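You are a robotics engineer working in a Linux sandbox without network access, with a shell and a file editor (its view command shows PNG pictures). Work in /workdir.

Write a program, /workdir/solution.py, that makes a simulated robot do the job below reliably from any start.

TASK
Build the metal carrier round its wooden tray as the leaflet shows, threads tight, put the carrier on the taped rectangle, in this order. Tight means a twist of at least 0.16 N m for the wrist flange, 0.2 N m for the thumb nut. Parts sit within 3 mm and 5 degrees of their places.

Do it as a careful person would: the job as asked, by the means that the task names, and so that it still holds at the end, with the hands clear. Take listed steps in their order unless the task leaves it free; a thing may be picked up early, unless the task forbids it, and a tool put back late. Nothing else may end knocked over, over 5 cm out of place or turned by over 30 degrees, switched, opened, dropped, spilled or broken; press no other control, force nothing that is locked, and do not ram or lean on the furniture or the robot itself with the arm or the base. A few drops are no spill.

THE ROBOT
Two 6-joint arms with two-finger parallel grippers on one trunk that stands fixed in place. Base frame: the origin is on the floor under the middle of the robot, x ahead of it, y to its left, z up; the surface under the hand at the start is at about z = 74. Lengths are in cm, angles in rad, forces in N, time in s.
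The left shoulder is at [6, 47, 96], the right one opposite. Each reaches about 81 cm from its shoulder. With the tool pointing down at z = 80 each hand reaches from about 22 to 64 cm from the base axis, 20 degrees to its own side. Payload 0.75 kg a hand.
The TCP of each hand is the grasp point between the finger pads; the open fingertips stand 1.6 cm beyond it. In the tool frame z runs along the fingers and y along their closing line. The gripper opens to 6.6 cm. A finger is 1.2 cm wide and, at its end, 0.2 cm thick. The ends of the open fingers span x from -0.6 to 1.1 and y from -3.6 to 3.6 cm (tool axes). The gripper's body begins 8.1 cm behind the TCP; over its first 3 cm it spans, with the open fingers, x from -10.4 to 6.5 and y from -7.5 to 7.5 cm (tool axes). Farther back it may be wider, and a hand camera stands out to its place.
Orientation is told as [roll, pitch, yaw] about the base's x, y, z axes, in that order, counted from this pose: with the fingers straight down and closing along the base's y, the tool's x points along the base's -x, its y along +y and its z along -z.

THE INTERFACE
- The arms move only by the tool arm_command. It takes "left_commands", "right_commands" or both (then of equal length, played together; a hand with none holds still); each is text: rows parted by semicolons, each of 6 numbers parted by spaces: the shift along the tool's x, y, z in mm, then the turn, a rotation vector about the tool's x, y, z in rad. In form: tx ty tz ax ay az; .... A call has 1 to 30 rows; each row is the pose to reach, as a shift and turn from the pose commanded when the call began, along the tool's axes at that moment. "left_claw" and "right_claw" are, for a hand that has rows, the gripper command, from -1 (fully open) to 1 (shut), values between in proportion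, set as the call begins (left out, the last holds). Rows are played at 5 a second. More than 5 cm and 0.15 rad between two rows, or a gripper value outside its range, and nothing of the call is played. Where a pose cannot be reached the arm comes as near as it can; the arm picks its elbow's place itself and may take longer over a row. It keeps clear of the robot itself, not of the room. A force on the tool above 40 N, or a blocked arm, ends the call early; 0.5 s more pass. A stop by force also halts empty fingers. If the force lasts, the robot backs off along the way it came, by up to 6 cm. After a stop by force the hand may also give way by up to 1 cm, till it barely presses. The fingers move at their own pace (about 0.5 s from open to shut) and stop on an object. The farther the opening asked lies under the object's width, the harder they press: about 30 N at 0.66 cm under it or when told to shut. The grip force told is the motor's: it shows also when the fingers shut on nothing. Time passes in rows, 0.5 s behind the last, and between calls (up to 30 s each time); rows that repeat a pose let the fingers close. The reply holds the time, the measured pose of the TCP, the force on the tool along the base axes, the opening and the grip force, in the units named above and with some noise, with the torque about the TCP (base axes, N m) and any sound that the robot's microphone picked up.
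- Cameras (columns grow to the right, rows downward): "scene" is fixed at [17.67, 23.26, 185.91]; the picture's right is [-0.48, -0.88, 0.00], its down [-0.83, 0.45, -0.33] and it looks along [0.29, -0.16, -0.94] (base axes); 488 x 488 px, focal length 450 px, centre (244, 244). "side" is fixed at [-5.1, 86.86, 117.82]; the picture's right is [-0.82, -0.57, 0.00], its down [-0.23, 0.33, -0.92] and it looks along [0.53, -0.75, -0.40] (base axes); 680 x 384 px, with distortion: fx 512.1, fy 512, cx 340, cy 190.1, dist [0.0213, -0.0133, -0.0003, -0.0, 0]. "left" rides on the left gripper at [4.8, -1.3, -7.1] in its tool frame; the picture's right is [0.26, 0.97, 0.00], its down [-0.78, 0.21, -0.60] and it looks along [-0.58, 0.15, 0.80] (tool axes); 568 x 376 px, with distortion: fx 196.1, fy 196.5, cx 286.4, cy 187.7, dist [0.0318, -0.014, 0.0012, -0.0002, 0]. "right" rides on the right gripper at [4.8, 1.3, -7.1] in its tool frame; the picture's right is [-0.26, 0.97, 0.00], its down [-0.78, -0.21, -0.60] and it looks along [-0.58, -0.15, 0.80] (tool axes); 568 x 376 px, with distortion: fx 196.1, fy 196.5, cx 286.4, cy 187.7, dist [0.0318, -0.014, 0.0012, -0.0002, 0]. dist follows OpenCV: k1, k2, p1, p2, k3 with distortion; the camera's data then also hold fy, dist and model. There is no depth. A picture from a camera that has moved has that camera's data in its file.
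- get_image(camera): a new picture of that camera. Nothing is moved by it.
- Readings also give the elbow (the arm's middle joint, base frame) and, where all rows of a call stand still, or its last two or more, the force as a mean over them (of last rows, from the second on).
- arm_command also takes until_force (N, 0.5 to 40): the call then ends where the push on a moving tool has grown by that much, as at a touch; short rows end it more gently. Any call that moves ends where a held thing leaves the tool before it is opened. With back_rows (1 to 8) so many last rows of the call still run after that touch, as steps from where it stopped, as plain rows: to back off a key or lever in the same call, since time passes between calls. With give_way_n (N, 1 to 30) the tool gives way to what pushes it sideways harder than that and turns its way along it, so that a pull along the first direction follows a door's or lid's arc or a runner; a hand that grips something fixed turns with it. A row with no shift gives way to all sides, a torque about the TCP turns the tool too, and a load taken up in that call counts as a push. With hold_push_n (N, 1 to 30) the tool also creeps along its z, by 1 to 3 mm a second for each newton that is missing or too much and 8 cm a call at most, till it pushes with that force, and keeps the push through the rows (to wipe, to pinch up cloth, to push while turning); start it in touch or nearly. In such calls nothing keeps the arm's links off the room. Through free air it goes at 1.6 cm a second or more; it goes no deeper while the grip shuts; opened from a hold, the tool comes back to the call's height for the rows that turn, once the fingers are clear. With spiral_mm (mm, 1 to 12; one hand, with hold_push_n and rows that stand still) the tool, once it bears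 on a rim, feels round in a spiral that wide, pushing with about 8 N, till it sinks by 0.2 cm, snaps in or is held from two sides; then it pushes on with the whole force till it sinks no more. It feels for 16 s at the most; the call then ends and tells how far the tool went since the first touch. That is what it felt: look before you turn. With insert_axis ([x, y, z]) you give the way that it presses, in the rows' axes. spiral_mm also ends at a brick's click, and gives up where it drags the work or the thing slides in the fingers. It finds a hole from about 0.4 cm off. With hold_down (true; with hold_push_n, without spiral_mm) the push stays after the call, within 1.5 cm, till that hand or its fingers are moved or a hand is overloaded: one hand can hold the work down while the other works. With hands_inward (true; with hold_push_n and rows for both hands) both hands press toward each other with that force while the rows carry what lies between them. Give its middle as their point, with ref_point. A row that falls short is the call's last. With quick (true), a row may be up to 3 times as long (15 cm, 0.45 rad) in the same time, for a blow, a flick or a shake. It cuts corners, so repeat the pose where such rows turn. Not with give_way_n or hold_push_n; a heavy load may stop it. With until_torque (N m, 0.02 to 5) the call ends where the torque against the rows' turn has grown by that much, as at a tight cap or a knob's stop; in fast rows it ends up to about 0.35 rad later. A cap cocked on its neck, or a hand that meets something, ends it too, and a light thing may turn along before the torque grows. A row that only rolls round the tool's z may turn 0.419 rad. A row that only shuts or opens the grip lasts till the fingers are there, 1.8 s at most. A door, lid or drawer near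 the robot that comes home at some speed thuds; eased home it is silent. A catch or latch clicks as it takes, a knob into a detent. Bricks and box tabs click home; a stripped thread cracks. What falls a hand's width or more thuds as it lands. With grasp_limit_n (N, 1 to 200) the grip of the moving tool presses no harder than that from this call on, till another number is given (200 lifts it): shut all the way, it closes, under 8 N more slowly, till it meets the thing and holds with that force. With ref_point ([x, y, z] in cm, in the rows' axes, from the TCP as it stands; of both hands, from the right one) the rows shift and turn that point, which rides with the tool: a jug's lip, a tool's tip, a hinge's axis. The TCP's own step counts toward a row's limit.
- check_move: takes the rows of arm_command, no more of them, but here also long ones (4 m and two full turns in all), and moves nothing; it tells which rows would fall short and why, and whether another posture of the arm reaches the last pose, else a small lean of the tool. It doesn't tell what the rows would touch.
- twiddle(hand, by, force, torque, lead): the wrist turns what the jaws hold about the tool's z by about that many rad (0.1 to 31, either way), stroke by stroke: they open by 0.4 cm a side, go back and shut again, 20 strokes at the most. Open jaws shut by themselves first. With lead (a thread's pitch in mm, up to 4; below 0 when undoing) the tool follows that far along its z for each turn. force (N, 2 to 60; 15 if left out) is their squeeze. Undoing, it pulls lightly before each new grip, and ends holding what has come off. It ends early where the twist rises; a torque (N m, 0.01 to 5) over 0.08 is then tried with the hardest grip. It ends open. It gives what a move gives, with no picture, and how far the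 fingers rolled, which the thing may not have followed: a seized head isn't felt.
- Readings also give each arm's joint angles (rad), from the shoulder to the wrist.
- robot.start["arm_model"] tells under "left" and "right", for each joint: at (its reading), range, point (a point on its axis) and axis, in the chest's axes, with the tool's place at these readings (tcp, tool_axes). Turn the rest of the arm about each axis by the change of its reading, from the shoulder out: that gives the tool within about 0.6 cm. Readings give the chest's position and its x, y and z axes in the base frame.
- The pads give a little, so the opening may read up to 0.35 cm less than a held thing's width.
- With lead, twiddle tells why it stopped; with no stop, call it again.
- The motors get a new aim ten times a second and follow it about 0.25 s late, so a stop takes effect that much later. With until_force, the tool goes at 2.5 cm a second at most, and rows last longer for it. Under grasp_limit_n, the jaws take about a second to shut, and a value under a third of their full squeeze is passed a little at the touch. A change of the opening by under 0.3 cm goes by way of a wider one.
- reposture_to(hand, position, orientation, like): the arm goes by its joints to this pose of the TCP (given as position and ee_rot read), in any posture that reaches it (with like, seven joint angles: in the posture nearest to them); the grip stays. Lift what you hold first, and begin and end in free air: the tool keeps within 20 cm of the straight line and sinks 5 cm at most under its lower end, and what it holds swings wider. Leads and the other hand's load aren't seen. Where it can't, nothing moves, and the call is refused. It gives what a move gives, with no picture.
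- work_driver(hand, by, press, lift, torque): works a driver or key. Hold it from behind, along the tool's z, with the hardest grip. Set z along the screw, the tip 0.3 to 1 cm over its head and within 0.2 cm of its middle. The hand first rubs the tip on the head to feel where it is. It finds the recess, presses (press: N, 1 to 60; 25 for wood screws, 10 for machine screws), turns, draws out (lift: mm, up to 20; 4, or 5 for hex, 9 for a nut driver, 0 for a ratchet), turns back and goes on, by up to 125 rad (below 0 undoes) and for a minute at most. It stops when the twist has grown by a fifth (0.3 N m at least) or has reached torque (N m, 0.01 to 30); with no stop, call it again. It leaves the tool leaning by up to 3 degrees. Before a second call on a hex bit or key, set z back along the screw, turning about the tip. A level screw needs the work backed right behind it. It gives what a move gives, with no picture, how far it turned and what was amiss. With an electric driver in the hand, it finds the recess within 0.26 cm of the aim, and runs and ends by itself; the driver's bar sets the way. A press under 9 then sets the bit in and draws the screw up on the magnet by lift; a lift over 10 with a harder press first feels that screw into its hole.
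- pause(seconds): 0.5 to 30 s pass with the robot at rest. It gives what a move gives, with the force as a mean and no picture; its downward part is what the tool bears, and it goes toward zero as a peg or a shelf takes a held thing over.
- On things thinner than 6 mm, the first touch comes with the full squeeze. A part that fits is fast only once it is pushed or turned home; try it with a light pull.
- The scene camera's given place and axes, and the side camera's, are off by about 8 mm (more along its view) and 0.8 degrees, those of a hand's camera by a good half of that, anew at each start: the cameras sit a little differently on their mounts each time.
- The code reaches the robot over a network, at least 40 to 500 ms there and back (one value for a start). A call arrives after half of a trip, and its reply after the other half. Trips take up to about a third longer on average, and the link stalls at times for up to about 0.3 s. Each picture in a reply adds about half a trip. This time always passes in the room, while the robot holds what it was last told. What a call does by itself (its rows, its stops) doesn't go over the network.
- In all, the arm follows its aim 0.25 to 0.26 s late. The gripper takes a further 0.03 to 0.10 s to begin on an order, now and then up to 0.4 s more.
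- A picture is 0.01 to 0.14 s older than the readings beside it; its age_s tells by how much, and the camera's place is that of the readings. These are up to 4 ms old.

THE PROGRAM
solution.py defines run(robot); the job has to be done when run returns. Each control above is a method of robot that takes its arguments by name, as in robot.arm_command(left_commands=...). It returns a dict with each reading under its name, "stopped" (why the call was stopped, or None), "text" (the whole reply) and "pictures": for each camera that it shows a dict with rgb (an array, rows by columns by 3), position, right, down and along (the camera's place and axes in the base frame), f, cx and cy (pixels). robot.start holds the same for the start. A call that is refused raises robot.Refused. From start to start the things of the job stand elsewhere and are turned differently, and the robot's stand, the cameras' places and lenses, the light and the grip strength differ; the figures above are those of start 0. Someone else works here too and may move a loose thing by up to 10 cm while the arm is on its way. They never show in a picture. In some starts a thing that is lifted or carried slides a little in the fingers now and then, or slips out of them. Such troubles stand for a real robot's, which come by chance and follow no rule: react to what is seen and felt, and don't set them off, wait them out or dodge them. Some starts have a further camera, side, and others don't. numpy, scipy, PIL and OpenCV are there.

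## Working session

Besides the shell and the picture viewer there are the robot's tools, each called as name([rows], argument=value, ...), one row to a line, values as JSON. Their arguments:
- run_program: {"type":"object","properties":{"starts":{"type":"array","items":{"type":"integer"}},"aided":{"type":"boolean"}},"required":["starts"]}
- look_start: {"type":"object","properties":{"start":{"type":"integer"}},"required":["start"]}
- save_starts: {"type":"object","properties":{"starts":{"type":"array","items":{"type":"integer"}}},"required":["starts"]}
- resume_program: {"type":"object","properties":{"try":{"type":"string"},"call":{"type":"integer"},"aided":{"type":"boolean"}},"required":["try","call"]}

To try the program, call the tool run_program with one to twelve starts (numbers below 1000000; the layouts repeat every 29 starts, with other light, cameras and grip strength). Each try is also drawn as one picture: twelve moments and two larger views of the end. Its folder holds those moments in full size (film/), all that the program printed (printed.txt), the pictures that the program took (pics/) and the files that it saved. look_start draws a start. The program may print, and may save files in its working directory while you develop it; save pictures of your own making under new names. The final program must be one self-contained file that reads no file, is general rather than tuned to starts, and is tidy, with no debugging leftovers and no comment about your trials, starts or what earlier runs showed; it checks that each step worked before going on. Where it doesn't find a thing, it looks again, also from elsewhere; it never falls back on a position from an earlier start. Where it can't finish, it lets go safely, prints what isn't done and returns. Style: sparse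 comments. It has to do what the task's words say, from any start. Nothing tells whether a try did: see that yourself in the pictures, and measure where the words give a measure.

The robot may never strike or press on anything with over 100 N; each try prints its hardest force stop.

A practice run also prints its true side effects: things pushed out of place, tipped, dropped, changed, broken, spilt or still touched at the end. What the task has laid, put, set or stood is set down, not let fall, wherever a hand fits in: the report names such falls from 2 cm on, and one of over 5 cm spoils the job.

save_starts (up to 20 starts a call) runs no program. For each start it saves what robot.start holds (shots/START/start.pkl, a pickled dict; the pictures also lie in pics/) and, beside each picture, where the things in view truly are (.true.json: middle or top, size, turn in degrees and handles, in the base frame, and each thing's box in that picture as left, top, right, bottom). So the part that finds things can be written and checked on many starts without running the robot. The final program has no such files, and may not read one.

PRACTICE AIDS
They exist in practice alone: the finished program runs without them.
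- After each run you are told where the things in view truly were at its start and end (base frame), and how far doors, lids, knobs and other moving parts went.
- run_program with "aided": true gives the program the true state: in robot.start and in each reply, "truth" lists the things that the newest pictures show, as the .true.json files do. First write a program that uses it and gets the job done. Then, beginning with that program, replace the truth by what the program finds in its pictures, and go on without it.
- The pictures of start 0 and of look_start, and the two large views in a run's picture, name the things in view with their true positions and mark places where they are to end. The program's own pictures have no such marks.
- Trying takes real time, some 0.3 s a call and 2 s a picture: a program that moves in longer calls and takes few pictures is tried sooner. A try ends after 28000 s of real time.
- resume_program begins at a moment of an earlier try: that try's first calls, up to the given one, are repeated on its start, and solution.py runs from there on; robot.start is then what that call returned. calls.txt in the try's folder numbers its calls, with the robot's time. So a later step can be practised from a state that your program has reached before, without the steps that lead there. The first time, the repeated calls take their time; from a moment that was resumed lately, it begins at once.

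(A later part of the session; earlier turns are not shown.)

```bash
cd /workdir && cat src/i_hands.py src/g_plan.py
```

```text
# ---------------------------------------------------------------- taking and putting

class Grips:
    """Ways to hold a thing: tool poses in its frame that bring a point of the pads to one of the given points.

    Shut with a skew on a flat thing, the pads bring it into line with them once it is free: that is held.
    """

    def __init__(self, points, yaws, leans, width, gape, above, pad, skews=(0,), askew=20.0, extra=0.0, press=0.0):
        k, yaw, lean, self.skew = grid(range(len(points)), yaws, np.radians(leans), np.radians(skews)).T
        points, canted = np.array(points, float)[k.astype(int)], Rz(yaw) @ Rx(self.skew)
        points[:, 2] += np.maximum((TIP[2] - pad[2]) * (np.cos(lean) - 1) + 0.46 * np.abs(np.sin(lean)), 0)
        self.pose, self.held = (Pose(points - R @ pad, R) for R in (canted @ Ry(lean) @ DOWN, Rz(yaw) @ Ry(lean) @ DOWN))
        self.up, self.cost = canted[:, :, 2], extra + 2 * lean ** 2 + askew * np.abs(self.skew)
        self.width, self.gape, self.above, self.pad, self.press = width, gape, above, pad, press

    def __getitem__(self, i):
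        some = copy.copy(self)
        for name in ("pose", "held", "up", "cost", "skew"):
            setattr(some, name, getattr(self, name)[i])
        return some

    def over(self, pose, height):
        return pose @ self.pose.shifted(height * self.up)


LEANS, FAR = np.arange(-45, 46, 15), (15, 25, 35, 41, 45, 48, 53, -15, -30, -40, -48, -55)
HANDLES = Grips(grid((-HANDLE, HANDLE), (0, -2, 2), [HANDLE_Z]), ACROSS, LEANS[1:-1], 0.95, 3.0, 2.2, vec(0.3, 0, 0.3),
                np.outer(SIDES, (7, 18, 28, 37, 46, 55)).ravel(), 1.0)
HANDLES.cost += 0.5 * np.abs(HANDLES.pose(HANDLES.pad)[:, 1])
PLATES = Grips(grid([0], (-2.8, -1.9, 1.9, 2.8), [14.15]), ACROSS, LEANS, 0.38, 2.2, 2.1, vec(0.43, 0, 0.65),
               (0, -6, 6, -12, 12, -18, 18, -24, 24, -29, 29))
PLATES.cost += np.abs(PLATES.pose(PLATES.pad)[:, 1]) * np.where(PLATES.skew, 1.5, 0.3)
GRIPS = {
    "carrier": HANDLES[HANDLES.up[:, 0] * HANDLES.pose.p[:, 0] > 0],
    "tray": Grips([(0, s * 8.745, 1.63) for s in SIDES], ENDS, LEANS, 0.35, 1.25, 1.4, vec(0.43, 0, 1.1)),
    "cartridge": Grips([(x, 0, -0.08) for x in (-0.8, -2, -3.2, 0.2)], ENDS, LEANS, 1.85, 2.9, 1.6, vec(0.43, 0, 1.3),
                       (0, -6, 6), 40.0, press=0.15),
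    "plate": PLATES,
    "head": Grips([(0, 0, 2.0)], ENDS, LEANS, 3.55, 5.2, 3.2, vec(0.43, 0, 0.7)),
    "nut": Grips([(0, 0, 1.0)], ROUND, [0], 2.45, 3.8, 1.6, vec(0, 0, 0.85)),
    "flange": Grips([(0, 0, 3.1)], ROUND, [0], 4.1, 5.6, 2.1, vec(0, 0, 0.3)),
    "coupler": Grips([(0, 0, 1.8)], ROUND, [0], 1.45, 3.0, 2.5, vec(0.3, 0, 0.5)),
}
FETCHING = {
    "head": Grips([(0, 0, 4.0)], ROUND, FAR[:7], 0.55, 2.0, 1.5, vec(0.43, 0, 1.1), extra=8),
    "nut": Grips([(0, 0, 1.0)], ROUND, FAR, 2.45, 3.8, 1.6, vec(0.43, 0, 1.1)),
    "flange": Grips([(0, 0, 3.1)], ROUND, FAR, 4.1, 5.6, 1.9, vec(0.43, 0, 0.8)),
    "coupler": Grips([(0, 0, z) for z in (2.0, 2.6)], ROUND, FAR, 1.4, 3.0, 1.9, vec(0.43, 0, 0.9)),
}
IN_HAND = spread(0.12, 0.05, 0.12, 0.01, 0.025, 0.01)


def variants(thing):
    """The turns about the upright that leave a thing as it is."""
    return Pose(R=Rz(np.arange(0, 2 * PI - 0.01, thing.period or PI / 12)))


class Hands(Bench):
    """Picks things up, sets them down, and passes them over the table from arm to arm."""

    def effort(self, arm, thing, poses, height):
        return np.maximum(arm.strain(poses, thing.weight), arm.strain(poses.shifted(height * EZ)))

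    def passable(self, arm, room, poses, way, gap=-0.03):
        """Which tool poses the hand can come to from that far off."""
        free, way = np.ones(len(poses.p), bool), way + 0 * poses.p
        for share in (0, 0.4, 1):
            free[free] = room(joints(arm.name, poses[free].shifted(share * way[free]))) > gap
        return free

    def usable(self, arm, thing, grips, pose):
        """Those of the grips by which an arm can take a thing at that pose, the cheapest first."""
        grips, height = grips[:], grips.above + 1
        grips.cost = grips.cost + self.effort(arm, thing, pose @ grips.pose, height)
        grips = grips[np.argsort(grips.cost)[:min(160, np.isfinite(grips.cost).sum())]]
        room = self.room(arm, *[thing] * (thing is not self.carrier), width=grips.gape)
        return grips[self.passable(arm, room, pose @ grips.pose, height * grips.up @ pose.R.T)]

    def landing(self, arm, thing, grips, targets, height, gape, gap=-0.03):
        """Cost, grip and target of the cheapest way to put a thing, held by one of the grips, at one of the targets."""
        k, g = grid(range(len(targets.p)), range(len(grips.cost))).T.astype(int)
        poses = targets[k] @ grips.held[g]
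        cost = grips.cost[g] + self.effort(arm, thing, poses, height)
        order = np.argsort(cost)[:np.isfinite(cost).sum()]
        room = self.room(arm, thing, width=gape - 0.35)
        for some in np.split(order, range(24, len(order), 24)):
            for i in some[self.passable(arm, room, poses[some], height * EZ, gap)]:
                return cost[i], grips[g[i]], k[i]
        return np.inf, None, None

    def come_to(self, arm, thing, grip):
        """Brings the open fingers round a thing."""
        if abs(arm.width - grip.gape) > 0.2:
            arm.jaws(grip.gape)
        self.travel(arm, grip.over(thing.pose, grip.above + 1))
        for _ in range(3):
            self.measure([self.picture(arm)], thing)
            goal, over = (grip.over(thing.pose, height) for height in (0, grip.above))
            if not np.isfinite(arm.strain(goal)) or self.room(arm, thing, width=grip.gape)(joints(arm.name, goal)[None]) < -0.3:
                raise Trouble(f"the {thing.name} has to be taken another way")
            near = norm((arm.pose.p - over.p)[:2]) < 0.5 + norm(grip.up[:2])
            arm.line(over, 0.8)
            if near:
                break
        arm.settle(over, within=0.15, height=0.4, tries=3)
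        done = arm.line(goal, 0.6, free=False)
        if done and arm.pose.p[2] > goal.p[2] + 0.3:
            done = arm.line(goal.shifted(max(goal.p[2] - arm.pose.p[2], -0.7) * EZ), 0.3, free=False)
        if not done or arm.pose.p[2] > goal.p[2] + 0.45:
            raise Trouble(f"the fingers do not get round the {thing.name}")
        arm.settle(goal, within=0.11, height=0.12 + grip.press, tries=4)
        if grip.press:
            arm.line(arm.pose.shifted(-grip.press * (1 + (thing.play is ASTRAY)) * EZ), 0.3, free=False)
            arm.rest()

    def grasp(self, arm, thing, grip):
        self.come_to(arm, thing, grip)
        gently = bool(grip.skew) and thing in self.plates
        shut = arm.jaws(0, 8 if gently else 5, grasp_limit_n=13 if gently else 200)
        if not shut or arm.squeeze < 5 or not -0.35 < arm.width - grip.width < 0.3 + 2 * abs(grip.skew) * gently:
            if thing.play is ASTRAY and arm.width < 0.15:
                self.dismiss(thing)
            self.let_go(arm, grip.gape, grip.above + 1)
            raise Trouble(f"the fingers miss the {thing.name}")
        arm.grip = grip

    def take(self, arm, thing, grip, lift=3.8):
        self.grasp(arm, thing, grip)
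        thing.origin = thing.pose
        rel = grip.held.inv if grip.skew else arm.pose.inv @ thing.pose
        rel = rel.shifted(-rel(grip.held(grip.pad))[1] * EY)
        swing = lever(rel.p - grip.pad)
        thing.ride(arm, rel, swing @ IN_HAND @ swing.T * (1 if thing.period else 0.3))
        arm.bear(thing.weight)
        arm.rise(lift, 0.5)
        if grip.skew:
            arm.jaws(0, 4, grasp_limit_n=200)
        self.check_hold(arm)
        self.measure([self.picture(arm)], thing)

    def let_go(self, arm, opening, height):
        arm.bear(0)
        arm.rest()
        arm.jaws(opening, 4, grasp_limit_n=200)
        arm.rise(height, 0.6)

    def set_down(self, arm, target):
        thing = self.holding(arm)
        self.travel(arm, (target @ thing.rel.inv).shifted(2.8 * EZ))
        self.check_hold(arm)
        self.measure([self.picture(arm)], thing)
        goal = target @ thing.rel.inv
        arm.line(goal.shifted(0.8 * EZ), 0.8)
        arm.line(goal.shifted(-0.25 * EZ), 0.35, free=False)
        thing.stand(thing.pose)
        self.let_go(arm, arm.grip.gape, arm.grip.above + 1)
        self.measure([self.picture(arm)], thing)

    def free_spots(self, thing, keep_out=()):
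        """Poses at which a thing would stand clear of the table's edge, of the other things and of these shapes."""
        lo, hi = self.table.min(0), self.table.max(0)
        at = grid(np.arange(lo[0], hi[0], 2.0), np.arange(lo[1], hi[1], 2.0), np.arange(0, thing.period or 0.1, PI / 12))
        at = at[np.min([norm(at[:, :2] - s[:2], axis=1) for s in SHOULDER.values()], 0) < 66]
        x, y = thing.shape.boxes[0, 1, :2]
        line, spots = np.linspace((y - x, 0, 1), (x - y, 0, 1), 1 + int(x - y)), flat(*at.T)
        spots = spots[self.inland(spots(line)).min(1) > y + 1.5]
        boxes = boxes_of([(t.shape, t.pose) for t in self.placed(thing, *self.arms)] + list(keep_out))
        return spots[np.concatenate([box_gaps(boxes, spots[i:i + 300](line), y) for i in range(0, len(spots.p), 300)]) > 2.3]

    def relay_plan(self, thing, taker, suits, keep_out=()):
        """Arm, grip and target that bring a thing to a place that suits, or else nearer to the taker; and if it suits."""
        spots, turns = self.free_spots(thing, keep_out), variants(thing)[::1 if thing.period else 2]
        worth = np.min([g.cost + taker.strain(spots @ g.pose, thing.weight) for g in GRIPS[thing.name][::1 if thing.period else 6]], 0)
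        worth = np.minimum(worth + 0.02 * norm(spots.p - thing.pose.p, axis=1), norm(spots.p - SHOULDER[taker.name], axis=1) / 3)
        plans = []
        for arm, kind in itertools.product(self.arms, (GRIPS, FETCHING)):
            grips = self.usable(arm, thing, kind[thing.name], thing.pose) if thing.name in kind else ()
            if not thing.period:
                grips = grips[np.sort(np.unique(grips.held.R[:, 2].round(2), axis=0, return_index=True)[1])]
            near = np.flatnonzero(norm((spots.p - SHOULDER[arm.name])[:, :2], axis=1) < 73)
            near = near[np.argsort(worth[near])[:700]]
            for grip in grips[:6]:
                cost = arm.strain(spots[near][:, None] @ turns @ grip.held, thing.weight).min(1)
                cost = worth[near] + 0.4 * (grip.cost + cost)
                plans += [(c, i, arm, grip) for c, i in zip(cost, near) if c < np.inf]
        tried, chosen = [], None
        for _, i, arm, grip in sorted(plans, key=lambda plan: plan[0]):
            key = np.r_[spots.p[i, :2], 8 * spots[i].yaw, 9 * (arm is taker), 9 * grip.held.R[2]]
            if tried and norm(key - tried, axis=1).min() < 3.5:
                continue
            tried.append(key)
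            k = self.landing(arm, thing, grip[None], spots[i] @ turns, 2.5, grip.gape)[2]
            if k is not None and suits(spots[i]):
                return (arm, grip, spots[i] @ turns[k]), True
            if k is not None and not chosen and norm(spots.p[i] - thing.pose.p) > 6:
                chosen = arm, grip, spots[i] @ turns[k]
            if len(tried) > (80 if chosen else 400):
                break
        return chosen, False

    def graspable(self, thing):
        return any(self.usable(arm, thing, kind[thing.name], thing.pose).cost.size
                   for arm in self.arms for kind in (GRIPS, FETCHING))

    def carry(self, thing, arm, grip, target):
        self.take(arm, thing, grip)
        self.set_down(arm, target)

    def make_way(self, thing, taker, keep_out):
        """Moves another loose thing that keeps both hands from this one."""
        def frees(pose):
            with self.supposing():
                other.stand(pose)
                return self.graspable(thing)

        for other in self.loose():
            if other is not thing and frees(flat(999, 0)):
                plan, good = self.relay_plan(other, taker, frees, keep_out)
                if good:
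                    return self.carry(other, *plan)

    def relay(self, thing, taker, suits=lambda pose: True, keep_out=(), anyhow=True):
        """Tells whether the thing was moved."""
        if anyhow and not self.graspable(thing):
            self.make_way(thing, taker, keep_out)
        plan, good = self.relay_plan(thing, taker, suits, keep_out)
        if good or plan and anyhow:
            self.carry(thing, *plan)
            return True
        return False


# ---------------------------------------------------------------- keeping clear

def box_gaps(boxes, centres, radii):
    """The least gap between balls (last two axes) and boxes given as (rotations, middles, half sizes)."""
    R, middle, half = boxes
    flat_centres = centres.reshape(-1, 3)
    lo, hi = flat_centres.min(0) - 7, flat_centres.max(0) + 7
    extent = (np.abs(R) @ half[..., None])[..., 0]
    near = np.all((middle + extent > lo) & (middle - extent < hi), 1)
    if not near.any():
        return np.full(centres.shape[:-2], 9.0)
    R, middle, half = (a[near].astype(np.float32) for a in boxes)
    local = flat_centres.astype(np.float32) @ R.transpose(1, 2, 0).reshape(3, -1)
    d = np.abs(local.reshape(-1, 3, len(R)) - np.einsum("bi,bij->jb", middle, R)) - half.T
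    gap = np.sqrt(np.square(np.maximum(d, 0)).sum(1)) + np.minimum(d.max(1), 0)
    return (gap.min(1).reshape(centres.shape[:-1]) - radii).min(-1)


def boxes_of(placed):
    """The boxes of (shape, pose) pairs."""
    placed = [(s.boxes, T) for s, T in placed if len(s.boxes)]
    return (np.concatenate([np.zeros((0, 3, 3))] + [np.tile(T.R, (len(b), 1, 1)) for b, T in placed]),
            np.concatenate([np.zeros((0, 3))] + [T(b[:, 0]) for b, T in placed]),
            np.concatenate([np.zeros((0, 3))] + [b[:, 1] for b, T in placed]))


def arm_balls(hand, q, width, load=()):
    """Centres and radii of the balls that cover forearm, hand and load at these joint angles."""
    balls = np.vstack([hand_balls(hand, round(width, 1)), *load])
    tool, _, points = chain(hand, q)
    elbow, wrist = points[..., 2:3, :], points[..., 3:4, :]
    fore = wrist + vec(0.15, 0.35, 0.55, 0.8)[:, None] * (elbow - wrist)
    return np.concatenate([tool(balls[:, :3]), fore], -2), np.r_[balls[:, 3], [3.6] * 4]


def stand_shape():
    S = Shape()
    S.bulk((-30, 17.5), (-65, 65), (40, 84))
    for s in SIDES:
        S.bulk((-4, 15), (s * 37, s * 57), (84, 100))
    return S


def route(hand, start, goal, room, margin):
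    """Joint angles to go by from start to goal; room(q) gives the gap to everything."""
    weights = vec(50, 50, 35, 14, 18, 9)
    ends = np.array([start, goal])
    tools = chain(hand, ends)[0][:, None]
    shafts = joints(hand, tools.shifted(np.arange(0, 15, 1.5)[:, None] * EZ))
    gaps = room(shafts.reshape(-1, 6)).reshape(2, -1)
    open_up = np.minimum.accumulate(gaps, 1) > np.minimum(gaps[:, :1], margin) - 0.2
    shafts, tight = shafts[open_up], gaps[open_up] - 0.2

    def clear(q):
        away = norm((q[:, None] - shafts) * weights, axis=2)
        return room(q) >= np.minimum((tight + slope * away).min(1), margin * min(1, 0.6 + 5 * slope))

    def run(a, b):
        return np.linspace(a, b, 3 + int(norm((b - a) * weights) / 1.6))

    steps = np.r_[grid([0], [0], (2, 5, 9, 13, 17, 21, 26)), grid((-9, 0, 9), (-9, 0, 9), (1.5, 10, 20))]
    ladder = Pose(tools.p + steps @ Rz(tools.yaw[:, 0]).swapaxes(1, 2), tools.R)
    ladder = joints(hand, ladder[stretch(hand, ladder) < 58.5])
    ladder = ladder[np.all((ladder > LOW) & (ladder < HIGH), 1)]
    for count, wide, slope in ((0, 0, 0.15), (20, 0.6, 0.15), (50, 1.0, 0.08), (150, 1.4, 0.03)):
        nodes = start + np.clip(rng.uniform(-0.35, 1.35, (count, 1)), 0, 1) * (goal - start)
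        d = wide * rng.normal(size=(count, 6)) * (0.15, 0.3, 0.2, 0.1, 0.08, 0.3) * rng.uniform(0.2, 1.3, (count, 1))
        d[:, 1] = -np.abs(d[:, 1])
        d[:, 4] -= (d[:, 1] + d[:, 2]) * np.cos(nodes[:, 3])
        nodes = np.r_[ladder, np.clip(nodes + d, np.minimum(LOW + 0.1, ends.min(0)), np.maximum(HIGH - 0.1, ends.max(0)))]
        nodes = np.r_[ends, nodes[clear(nodes)]] if count else ends
        cost, good = norm((nodes[:, None] - nodes) * weights, axis=2) + 5, set()
        for _ in range(2 + 5 * count):
            before = dijkstra(cost, indices=1, return_predecessors=True)[1]
            if before[0] < 0:
                break
            path = [0]
            while path[-1] != 1:
                path.append(before[path[-1]])
            for a, b in zip(path, path[1:]):
                if (a, b) not in good and not clear(run(nodes[a], nodes[b])).all():
                    near = np.exp(-np.square(norm((nodes[[a, b], None] - nodes) * weights, axis=2) / 10))
                    cost += 6 * (np.outer(*near) + np.outer(*near[::-1])) * (cost > 0)
                    cost[a, b] = cost[b, a] = 0
                    break
                good.add((a, b))
            else:
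                return [run(nodes[a], nodes[b]) for a, b in zip(path, path[1:])]
    return None
```

```bash
cd /workdir && cat src/h_bench.py
```

```text
# ---------------------------------------------------------------- finding things

ENDS, ACROSS, ROUND = (0, PI), (-PI / 2, PI / 2), np.arange(24) * PI / 12
IN_GROOVE = spread(0.12, 0.1, 0.03, 0.001, 0.008, 0.018)
SLIDING, ASTRAY = spread(0.5, 0, 0.5, 0, 0.1, 0), spread(0.2, 0.2, 0.3, 0.03, 0.03, 0.03)
FALLEN = {"cartridge": spread(0.9, 0.2, 0.45, 0.001, 0.06, 0.05), "plate": spread(0.08, 1.2, 0.3, 0.02, 0.03, 0.02)}


class Bench:
    """The things on the table, and what the cameras tell of them."""

    def __init__(self, robot):
        self.robot, self.sightings, self.mistakes = robot, [], []
        self.left, self.right = self.arms = [Arm(robot, name) for name in SHOULDER]
        self.scene = Eye("scene", View(robot.start["pictures"]["scene"]).told)
        self.things, self.stand, self.table = [], stand_shape(), np.zeros((0, 2))
        self.parked = set()

        def make(name, shape, period, count=1, weight=0.3):
            made = [Thing(name, shape, period, weight) for _ in range(count)]
            self.things += made
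            return made if count > 1 else made[0]

        self.leaflet = make("leaflet", leaflet_shape(), 2 * PI)
        self.tape = make("rectangle", tape_shape(), PI)
        self.carrier = make("carrier", carrier_shape(), 2 * PI)
        self.tray = make("tray", tray_shape(), PI, weight=0.8)
        self.pad = make("pad", pad_shape(), PI)
        self.rack = make("rack", rack_shape(), PI)
        self.head = make("head", head_shape(), PI, weight=4.0)
        self.flange = make("flange", flange_shape(), 0)
        self.nuts = make("nut", nut_shape(), 0, 2)
        self.couplers = make("coupler", coupler_shape(), 0, 2)
        self.cartridges = make("cartridge", cartridge_shape(), 2 * PI, 5, 0.6)
        self.plates = make("plate", plate_shape(), PI, 2, 1.6)
        for i, cartridge in enumerate(self.cartridges):
            cartridge.ride(self.pad, Pose((0, PITCH * (i - 2), 1.37)), IN_GROOVE)
        for side, plate in zip(SIDES, self.plates):
            plate.ride(self.rack, Pose((2.5 * side, 0, 1)), spread(0.05, 0.25, 0.03, 0.003, 0.02, 0.01))
        self.nooks = [(t.name, t.base, t.rel) for t in self.cartridges + self.plates]

    def placed(self, *but):
        return [t for t in self.things if t.known and not any(t.on(b) for b in but)]

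    def loose(self):
        return [t for t in (self.head, self.flange, *self.nuts, *self.couplers) if t.mark]

    @contextlib.contextmanager
    def supposing(self, *built):
        """Takes (thing, seat) pairs as built in; this and all that is done to the things is undone afterwards."""
        saved = [(t, dict(vars(t))) for t in self.things]
        for thing, seat in built:
            thing.ride(seat.base, seat.rel, seat.play)
        try:
            yield
        finally:
            for thing, state in saved:
                vars(thing).update(state)

    def picture(self, eye):
        view = View(self.robot.get_image(camera=eye.name)["pictures"][eye.name])
        view.eye, view.q = eye, eye.angles_of(view)
        return view

    def screens(self, view, cam, pose, radius, *but):
        """What may hide a thing of that size and pose, in the camera's frame."""
        out, back, to = [], cam.inv, pose.p - cam.p
        for arm in self.arms:
            if arm is view.eye or arm not in self.parked:
                out.append(((finger_shape if arm is view.eye else hand_shape)(round(arm.width, 1)), back @ arm.pose, 0.12))
        for t in self.placed():
            d = t.pose.p - cam.p
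            gap = norm(d - np.clip(d @ to / (to @ to), 0, 1) * to)
            if t not in but and len(t.shape.solids) and gap < radius + t.radius:
                out.append((t.shape, back @ t.pose, 0.06))
        return out

    def fit(self, view, thing, pose, cov, whole=False):
        """Fits a thing near a pose with that covariance; whole takes in what rides on it."""
        cam, J = view.eye.camera(view.q)
        riders = [t for t in self.things if t.base is thing]
        shape = thing.shape
        if whole and riders:
            shape = Shape().add(shape, Pose())
            shape.spots = thing.shape.spots
            for t in riders:
                shape.add(t.shape, t.rel)
        J = lever(pose.p - cam.p) @ J
        if thing.base is view.eye:
            J[:, :6] = 0
        doubt = 2 * J @ view.eye.cov @ J.T + spread(0.03, 0.03, 0.05, 0.002, 0.002, 0.002)
        others = self.screens(view, cam, pose, thing.radius, thing, *riders)
        others += [(t.shape, cam.inv @ pose @ t.rel, 0.06) for t in riders if not whole]
        fit = Fit(view, shape, cam.inv @ pose, turned(cov + doubt, cam.R.T), others)
        fit.pose, fit.doubt = cam @ fit.rel, doubt
        return fit

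    def record(self, view, mark, fit):
        self.sightings.append(Sighting(view, mark, fit))
        recent = [s for s in self.sightings[:-90] if s.mark is None or any(t.mark is s.mark for t in self.things)]
        self.sightings = recent + self.sightings[-90:]
        adjust([*self.arms, self.scene], self.sightings)

    def candidates(self, view, thing):
        """Fits at the places whose colours suit the thing best."""
        cam, lying = view.eye.camera(view.q)[0], thing in self.cartridges
        step = 0.5 if thing.period == 0 else 0.7 if lying else 1.3
        at = grid(np.arange(16, 100, step), np.arange(-85, 80, step), [TABLE + 0.5 + 0.5 * lying])
        at = at[view.inside(view.project(cam.inv(at)), -20 * (thing.period > 0)) & (cam.inv(at)[:, 2] > 5)]
        taken = boxes_of((t.shape, t.pose) for t in self.placed(thing))
        at = at[box_gaps(taken, at[:, None], 0) > 0.4] if len(at) else at
        if not len(at):
            return []
        maps = view.soften("colours", max(1, round(0.5 * step * view.f[0] / np.median(norm(at - cam.p, axis=1)))))
        yaws, z = np.arange(0, max(thing.period, 0.1) - 0.01, PI / 18), TABLE + 1.2 * lying
        scores = np.array([tint(view, thing.shape.spots, cam.inv @ flat(*at.T[:2], yaw, z), maps) for yaw in yaws]).ravel()
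        tried = np.c_[np.tile(at[:, :2], (len(yaws), 1)), np.repeat(yaws, len(at))]
        best = np.argsort(-scores)[:3000]
        best = best[peaks(tried[best] * (1, 1, 8), scores[best], 3.0, 5 + 5 * lying)]
        cov = spread(0.8 * step, 0.8 * step, 0.01, 0.001, 0.001, 0.08 if thing.period else 0.001)
        cov += lying * spread(0.4, 0.4, 0.5, 0.05, 0.05, 0)
        return [self.fit(view, thing, flat(*tried[i], z), cov, True) for i in best if scores[i] > 0.55]

    def nestled(self, view, thing):
        """Fits in the empty places that are made for such a thing, each with its base."""
        out, like = [], [t.pose.p for t in self.placed() if t.name == thing.name]
        for name, base, rel in self.nooks:
            if name == thing.name and base.known and all(norm(p - base.pose(rel.p)) > 1.5 for p in like):
                cov = turned(FALLEN.get(name, 4 * ASTRAY), base.pose.R)
                out += [(self.fit(view, thing, base.pose @ rel @ Pose(R=Rz(yaw)), cov), base)
                        for yaw in ENDS[:1 + (thing.period > PI)]]
        return out

    def hunt(self, view, thing, ease=0.0):
        """Looks for a thing all over a picture."""
        fits = self.nestled(view, thing) if thing.origin and view.eye is not self.scene else []
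        if thing not in self.plates:
            fits += [(fit, self.pad if thing in self.cartridges else None) for fit in self.candidates(view, thing)]
        share, both_ways = (0.78, 1.6) if thing in self.cartridges else (0.65, 1.45 if thing.period else 1.75)
        fits = [(f, base) for f, base in fits if f.part > 0.35 and f.share > share - ease
                and (base or f.share + f.tint > both_ways - ease)
                and all(norm(f.pose.p - p) > 2.5 for t, p in self.mistakes if t is thing)]
        if fits:
            fit, base = max(fits, key=lambda pair: pair[0].score)
            if base:
                thing.ride(base, base.pose.inv @ fit.pose, ASTRAY)
            else:
                thing.stand(fit.pose)
                self.record(view, thing.mark, fit)
        return bool(fits)

    def spot(self, view, thing, wide=(1, 5), least=0.15):
        """Fits a thing that should be about where it was, and moves it there; None where it does not show."""
        if thing.base is None:
            known = thing.mark.cov
            loose = spread(0.25, 0.25, 0.004, 0.0004, 0.0004, 0.02 if thing.period else 0.0002)
        else:
            known, loose = np.zeros((6, 6)), turned(thing.play, thing.base.pose.R)
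        held, fit = thing.base in self.arms, None
        for k in wide:
            guess, cov, again = thing.pose, known + k * k * loose, k > wide[0]
            if again and held:
                swing = lever(thing.rel.p - thing.base.grip.pad)
                guess, cov = guess.shifted(-0.6 * EZ), 2 * loose + turned(swing @ SLIDING @ swing.T, thing.base.pose.R)
            new = self.fit(view, thing, guess, cov)
            if new.part < max(least, 0.12 * again):
                break
            if new.share > (fit.share + 0.05 if fit else 0.55) and new.share + 0.4 * new.tint > 0.85 and new.off < 5:
                fit = new
                if again and held:
                    thing.home = thing.base.pose.inv @ fit.pose
                if not held:
                    break
        if fit is None:
            return None
        if thing.base is None:
            d = fit.pose.minus(thing.pose) * (1, 1, 0, 0, 0, thing.period > 0)
            if d @ np.linalg.solve(known + fit.doubt + spread(0.07, 0.07, 1, 1, 1, 0.006), d) > 25:
                thing.stand(fit.pose)
            self.record(view, thing.mark, fit)
            reconcile([thing], [view], [(view, thing, fit)])
        else:
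            thing.put(fit.pose)
        return fit

    def measure(self, views, thing, near=None):
        """Measures a thing anew, along with what it rides on and with another stack near it."""
        stack = list(dict.fromkeys((near.stack if near else []) + thing.stack))
        fits = [(view, t, self.spot(view, t, (1.5, 4) if t.base else (1, 5), 0.015)) for view in views for t in stack]
        fits = [triple for triple in fits if triple[2]]
        reconcile(stack, views, fits)
        for some in ([thing], (near or thing).stack):
            if all(t not in some for _, t, _ in fits):
                raise Unseen(some[-1])

    def spot_fingers(self, view):
        arm = view.eye
        cam, J = arm.camera(view.q)
        J = both(cam.R.T) @ lever(arm.pose.p - cam.p) @ J[:, 6:]
        cov = J @ arm.cov[6:, 6:] @ J.T + spread(0.03, 0.03, 0.03, 0.001, 0.001, 0.001)
        fit = Fit(view, finger_shape(round(arm.width, 2)), cam.inv @ arm.pose, cov)
        if fit.share > 0.45:
            self.record(view, None, fit)

    def other(self, arm):
        return next(a for a in self.arms if a is not arm)

    def room(self, arm, *but, width=None):
        """A function of joint angles: the gap between the arm and everything but these things.

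        With a width it is for an empty hand opened so far, and the other arm is taken to be out of the way.
        """
        boxes = boxes_of([(self.stand, Pose())] + [(t.shape, t.pose) for t in self.placed(arm, *but)])
        balls = []
        if width is None:
            width = arm.width
            balls = [np.c_[(arm.pose.inv @ t.pose)(t.shape.balls()[:, :3]), t.shape.balls()[:, 3]]
                     for t in self.placed() if t.on(arm)]
            centres, radii = arm_balls(self.other(arm).name, self.other(arm).angles, OPEN)
            big = radii > 1.2
            cubes = np.tile(I3, (big.sum(), 1, 1)), centres[big], radii[big, None] + 2 * np.ones(3)
            boxes = [np.concatenate(pair) for pair in zip(boxes, cubes)]

        def gaps(q):
            out = [np.zeros(0)]
            for i in range(0, len(q), 24):
                centres, radii = arm_balls(arm.name, q[i:i + 24], width, balls)
                out.append(np.minimum(box_gaps(boxes, centres, radii), (centres[..., 2] - radii).min(-1) - TABLE))
            return np.concatenate(out)
        return gaps

    def margin(self, arm):
        J = arm.camera(arm.q)[1][:3]
        return 1.5 + min(3.5, 2 * np.sqrt(np.trace(J @ arm.cov @ J.T)))

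    def go(self, arm, goal, step=3.2):
        """Takes the tool to a pose by a free way."""
        self.parked.discard(arm)
        for _ in range(3):
            legs = route(arm.name, arm.angles, joints(arm.name, goal), self.room(arm), self.margin(arm))
            if legs is None:
                raise Trouble(f"the {arm.name} arm has no free way")
            if arm.follow(legs, step):
                return
            self.check_hold(arm)
            step = 0.5 * step
        raise Trouble(f"the {arm.name} arm is held up")

    def travel(self, arm, goal):
        if self.other(arm) not in self.parked and not self.holding(self.other(arm)):
            self.park(self.other(arm))
        self.go(arm, goal, 2.4 if self.holding(arm) else 3.2)

    def holding(self, arm):
        return next((t for t in self.things if t.base is arm), None)

    def check_hold(self, arm):
        thing = self.holding(arm)
        if thing and (arm.width < 0.6 * arm.grip.width or arm.squeeze < 3):
            thing.lose()
            arm.bear(0)
            raise Trouble(f"the {thing.name} has slipped out")

    def best(self, arm, poses, cost, gap):
        """Index of the cheapest of the tool poses that the arm can take with that gap to everything, or None."""
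        cost = cost + arm.strain(poses)
        order = np.argsort(cost)[:np.isfinite(cost).sum()]
        room = self.room(arm)
        for i in range(0, len(order), 24):
            some = order[i:i + 24]
            free = some[room(joints(arm.name, poses[some])) > gap]
            if len(free):
                return free[0]
        return None

    def way(self, arm, poses):
        return norm((joints(arm.name, poses) - arm.angles) * (1.5, 1.5, 1, 0.6, 0.6, 0.5), axis=-1)

    def vantages(self, arm, point, near, far, count=1500, slant=0.3):
        """Tool poses from which the hand's camera has a point in plain view."""
        lean = rng.normal(size=(count, 3)) * (slant, slant, 0) * rng.uniform(0, 1.3, (count, 1))
        R = exp(lean) @ Rz(rng.uniform(-PI, PI, count)) @ DOWN
        sight = unit(np.c_[rng.uniform(-0.25, 0.25, count), rng.uniform(-0.55, -0.2, count), np.ones(count)])
        held = arm.mount(sight * rng.uniform(near, far, (count, 1)))
        return Pose(point - (R @ held[..., None])[..., 0], R)

    def park(self, arm, turn=0):
        """Folds the arm to where it hides little of the table from the scene camera."""
        az, radius, z = grid(-SIGN[arm.name] * np.linspace(-0.7, 0.9, 9), (21, 26), (97, 104)).T
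        poses = Pose(np.c_[6 + radius * np.cos(az), SHOULDER[arm.name][1] + radius * np.sin(az), z], Rz(az) @ DOWN)
        q = joints(arm.name, poses)
        centres = np.concatenate([arm_balls(arm.name, q, OPEN)[0][:, -15:], chain(arm.name, q)[2][:, 2:4]], 1)
        eye = self.scene.mount.p
        shade = eye + (centres - eye) * (eye[2] - TABLE) / np.maximum(eye[2] - centres[..., 2:], 1)
        cost = (ramp(shade[..., 0], 14, 26) * ramp(shade[..., 0], 95, 80) * ramp(np.abs(shade[..., 1]), 68, 52)).sum(1)
        cost = cost + 3 * ramp(np.abs(poses.p[:, 1]), 47, 33) + turn * rng.uniform(0, 30, len(q))
        i = self.best(arm, poses, cost + 0.3 * self.way(arm, poses), 3.0)
        if i is not None and self.way(arm, poses[i]) > 0.1:
            self.go(arm, poses[i])
        self.parked.add(arm)

    def outline(self, view):
        """Adds what the picture shows of the table's top."""
        xy = grid(np.arange(16, 100, 0.5), np.arange(-90, 90, 0.5))
        uv = view.project(view.eye.camera(view.q)[0].inv(np.c_[xy, np.full(len(xy), TABLE)]))
        green = (view.pick(view.colours, GROUND, uv, 0) > 0.8).astype(np.uint8).reshape(-1, 360)
        green = cv2.morphologyEx(green, cv2.MORPH_OPEN, np.ones((7, 7), np.uint8))
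        pts = np.r_[self.table, xy[green.ravel() > 0]]
        if len(pts) > 50:
            self.table = pts[ConvexHull(pts).vertices]

    def inland(self, xy):
        """How far points lie within the table's edge."""
        sides = ConvexHull(self.table).equations
        return -(xy[..., :2] @ sides[:, :2].T + sides[:, 2]).max(-1)

    def missing(self):
        return [t for t in self.things if t.base is None and t.mark is None]

    def survey(self):
        """Finds all that is missing in the scene picture, with the arms out of the way."""
        for turn in range(3):
            if self.missing():
                for arm in self.arms:
                    self.park(arm, turn)
                view = self.picture(self.scene)
                for ease in (0.0, 0.1 * turn + 0.1):
                    for thing in self.missing():
                        self.hunt(view, thing, ease=ease)
                self.outline(view)

    def calibrate(self, arm, views=7):
        """Looks at the large things from many sides, to learn the errors of the arm's readings."""
        large = [t for t in (self.carrier, self.tray, self.head, self.rack) if t.mark]
        good = 0
        for i in range(2 * views):
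            far = norm([(t.pose.p - SHOULDER[arm.name])[:2] for t in large], axis=1)
            target = large[np.argmin(far + rng.uniform(0, 25, len(large)) * (i > 0) - 20 * (np.arange(len(large)) == 0))]
            poses = self.vantages(arm, target.pose.p + EZ, 24, 38, 600)
            poses = poses[np.isfinite(arm.strain(poses))]
            news = [np.linalg.slogdet(np.eye(6) + np.diag([400] * 3 + [2e5] * 3) @ J @ arm.cov @ J.T)[1]
                    for J in (arm.camera(q)[1] for q in joints(arm.name, poses))]
            k = self.best(arm, poses, 1.5 * self.way(arm, poses) - 2 * np.array(news), self.margin(arm) + 1)
            if k is None:
                continue
            self.travel(arm, poses[k])
            view = self.picture(arm)
            if good < 3:
                self.spot_fingers(view)
            if self.spot(view, target, least=0.3):
                good += 1
                for thing in (self.tape, self.flange, *large, *self.nuts):
                    if thing is not target and thing.mark and norm(thing.pose.p - arm.pose.p) < 32:
                        self.spot(view, thing, (1,), 0.4)
            if good == views:
                return
        raise Trouble(f"the {arm.name} camera does not make out the parts")

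    def approach(self, point, near, far, arms, slant=0.3, rate=lambda sights: 4 * (1 - unit(sights)[:, 2])):
        """Brings the camera of one of the arms to where it sees a point well; rate judges the lines of sight."""
        for more, arm in itertools.product((0, 10), arms):
            poses = self.vantages(arm, point, near + more, far + more, int(16000 * slant ** 2), slant)
            poses = poses[np.isfinite(arm.strain(poses))]
            eyes = poses(arm.mount.p)
            cost = self.way(arm, poses) + rate(eyes - point)
            screens = [(t.shape, t.pose) for t in self.placed() if t.radius > 5 and 2 < norm((t.pose.p - point)[:2]) < 30]
            for shape, pose in screens + [(hand_shape(OPEN), self.other(arm).pose)] * bool(self.holding(self.other(arm))):
                cost += 6 * shape.hides(pose.inv(point + 3 * EZ), pose.inv(eyes), 0.3)
            k = self.best(arm, poses, cost, self.margin(arm) + 0.5)
            if k is not None:
                self.travel(arm, poses[k])
                return arm
        return None

    def look(self, point, near=16, far=26):
        """A picture of a point from the hand that gets there more easily, or None."""
        arms = sorted(self.arms, key=lambda a: norm(point - SHOULDER[a.name]) + 10 * (a in self.parked))
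        arm = self.approach(point, near, far, [a for a in arms if not self.holding(a)])
        return arm and self.picture(arm)

    def confirm(self, thing):
        """A close view that shows a thing where it is thought to be, or None."""
        for _ in range(2):
            view = self.look(thing.pose.p + EZ, 14 + thing.radius, 22 + thing.radius)
            if view and self.spot(view, thing, least=0.25):
                return view
        return None

    def dismiss(self, thing):
        """What was taken for the thing is something else."""
        self.mistakes.append((thing, thing.pose.p))
        thing.base = thing.mark = None

    def search(self, thing):
        """Views that may show a thing: round its last places, from the scene camera, then all over the table."""
        for at in 2 * [at for at in (thing.last, thing.origin and thing.origin.p) if at is not None]:
            yield self.look(np.r_[at[:2] + rng.normal(size=2), TABLE], 24, 34)
        for turn in range(2):
            for arm in self.arms:
                self.park(arm, turn)
            yield self.picture(self.scene)
        for x, y in grid((46, 28, 64), (0, 26, 52, -26, -52)):
            yield self.look(vec(x, y, TABLE), 28, 38)

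    def find(self, thing):
        for ease in (0.0, 0.15):
            for view in filter(None, self.search(thing)):
                if self.hunt(view, thing, ease):
                    again = self.confirm(thing)
                    if again and thing.base:
                        with contextlib.suppress(Unseen):
                            self.measure([view, again], thing)
                        thing.home = thing.rel
                    if again:
                        return
                    self.dismiss(thing)
        raise Trouble(f"the {thing.name} is nowhere to be seen")
```

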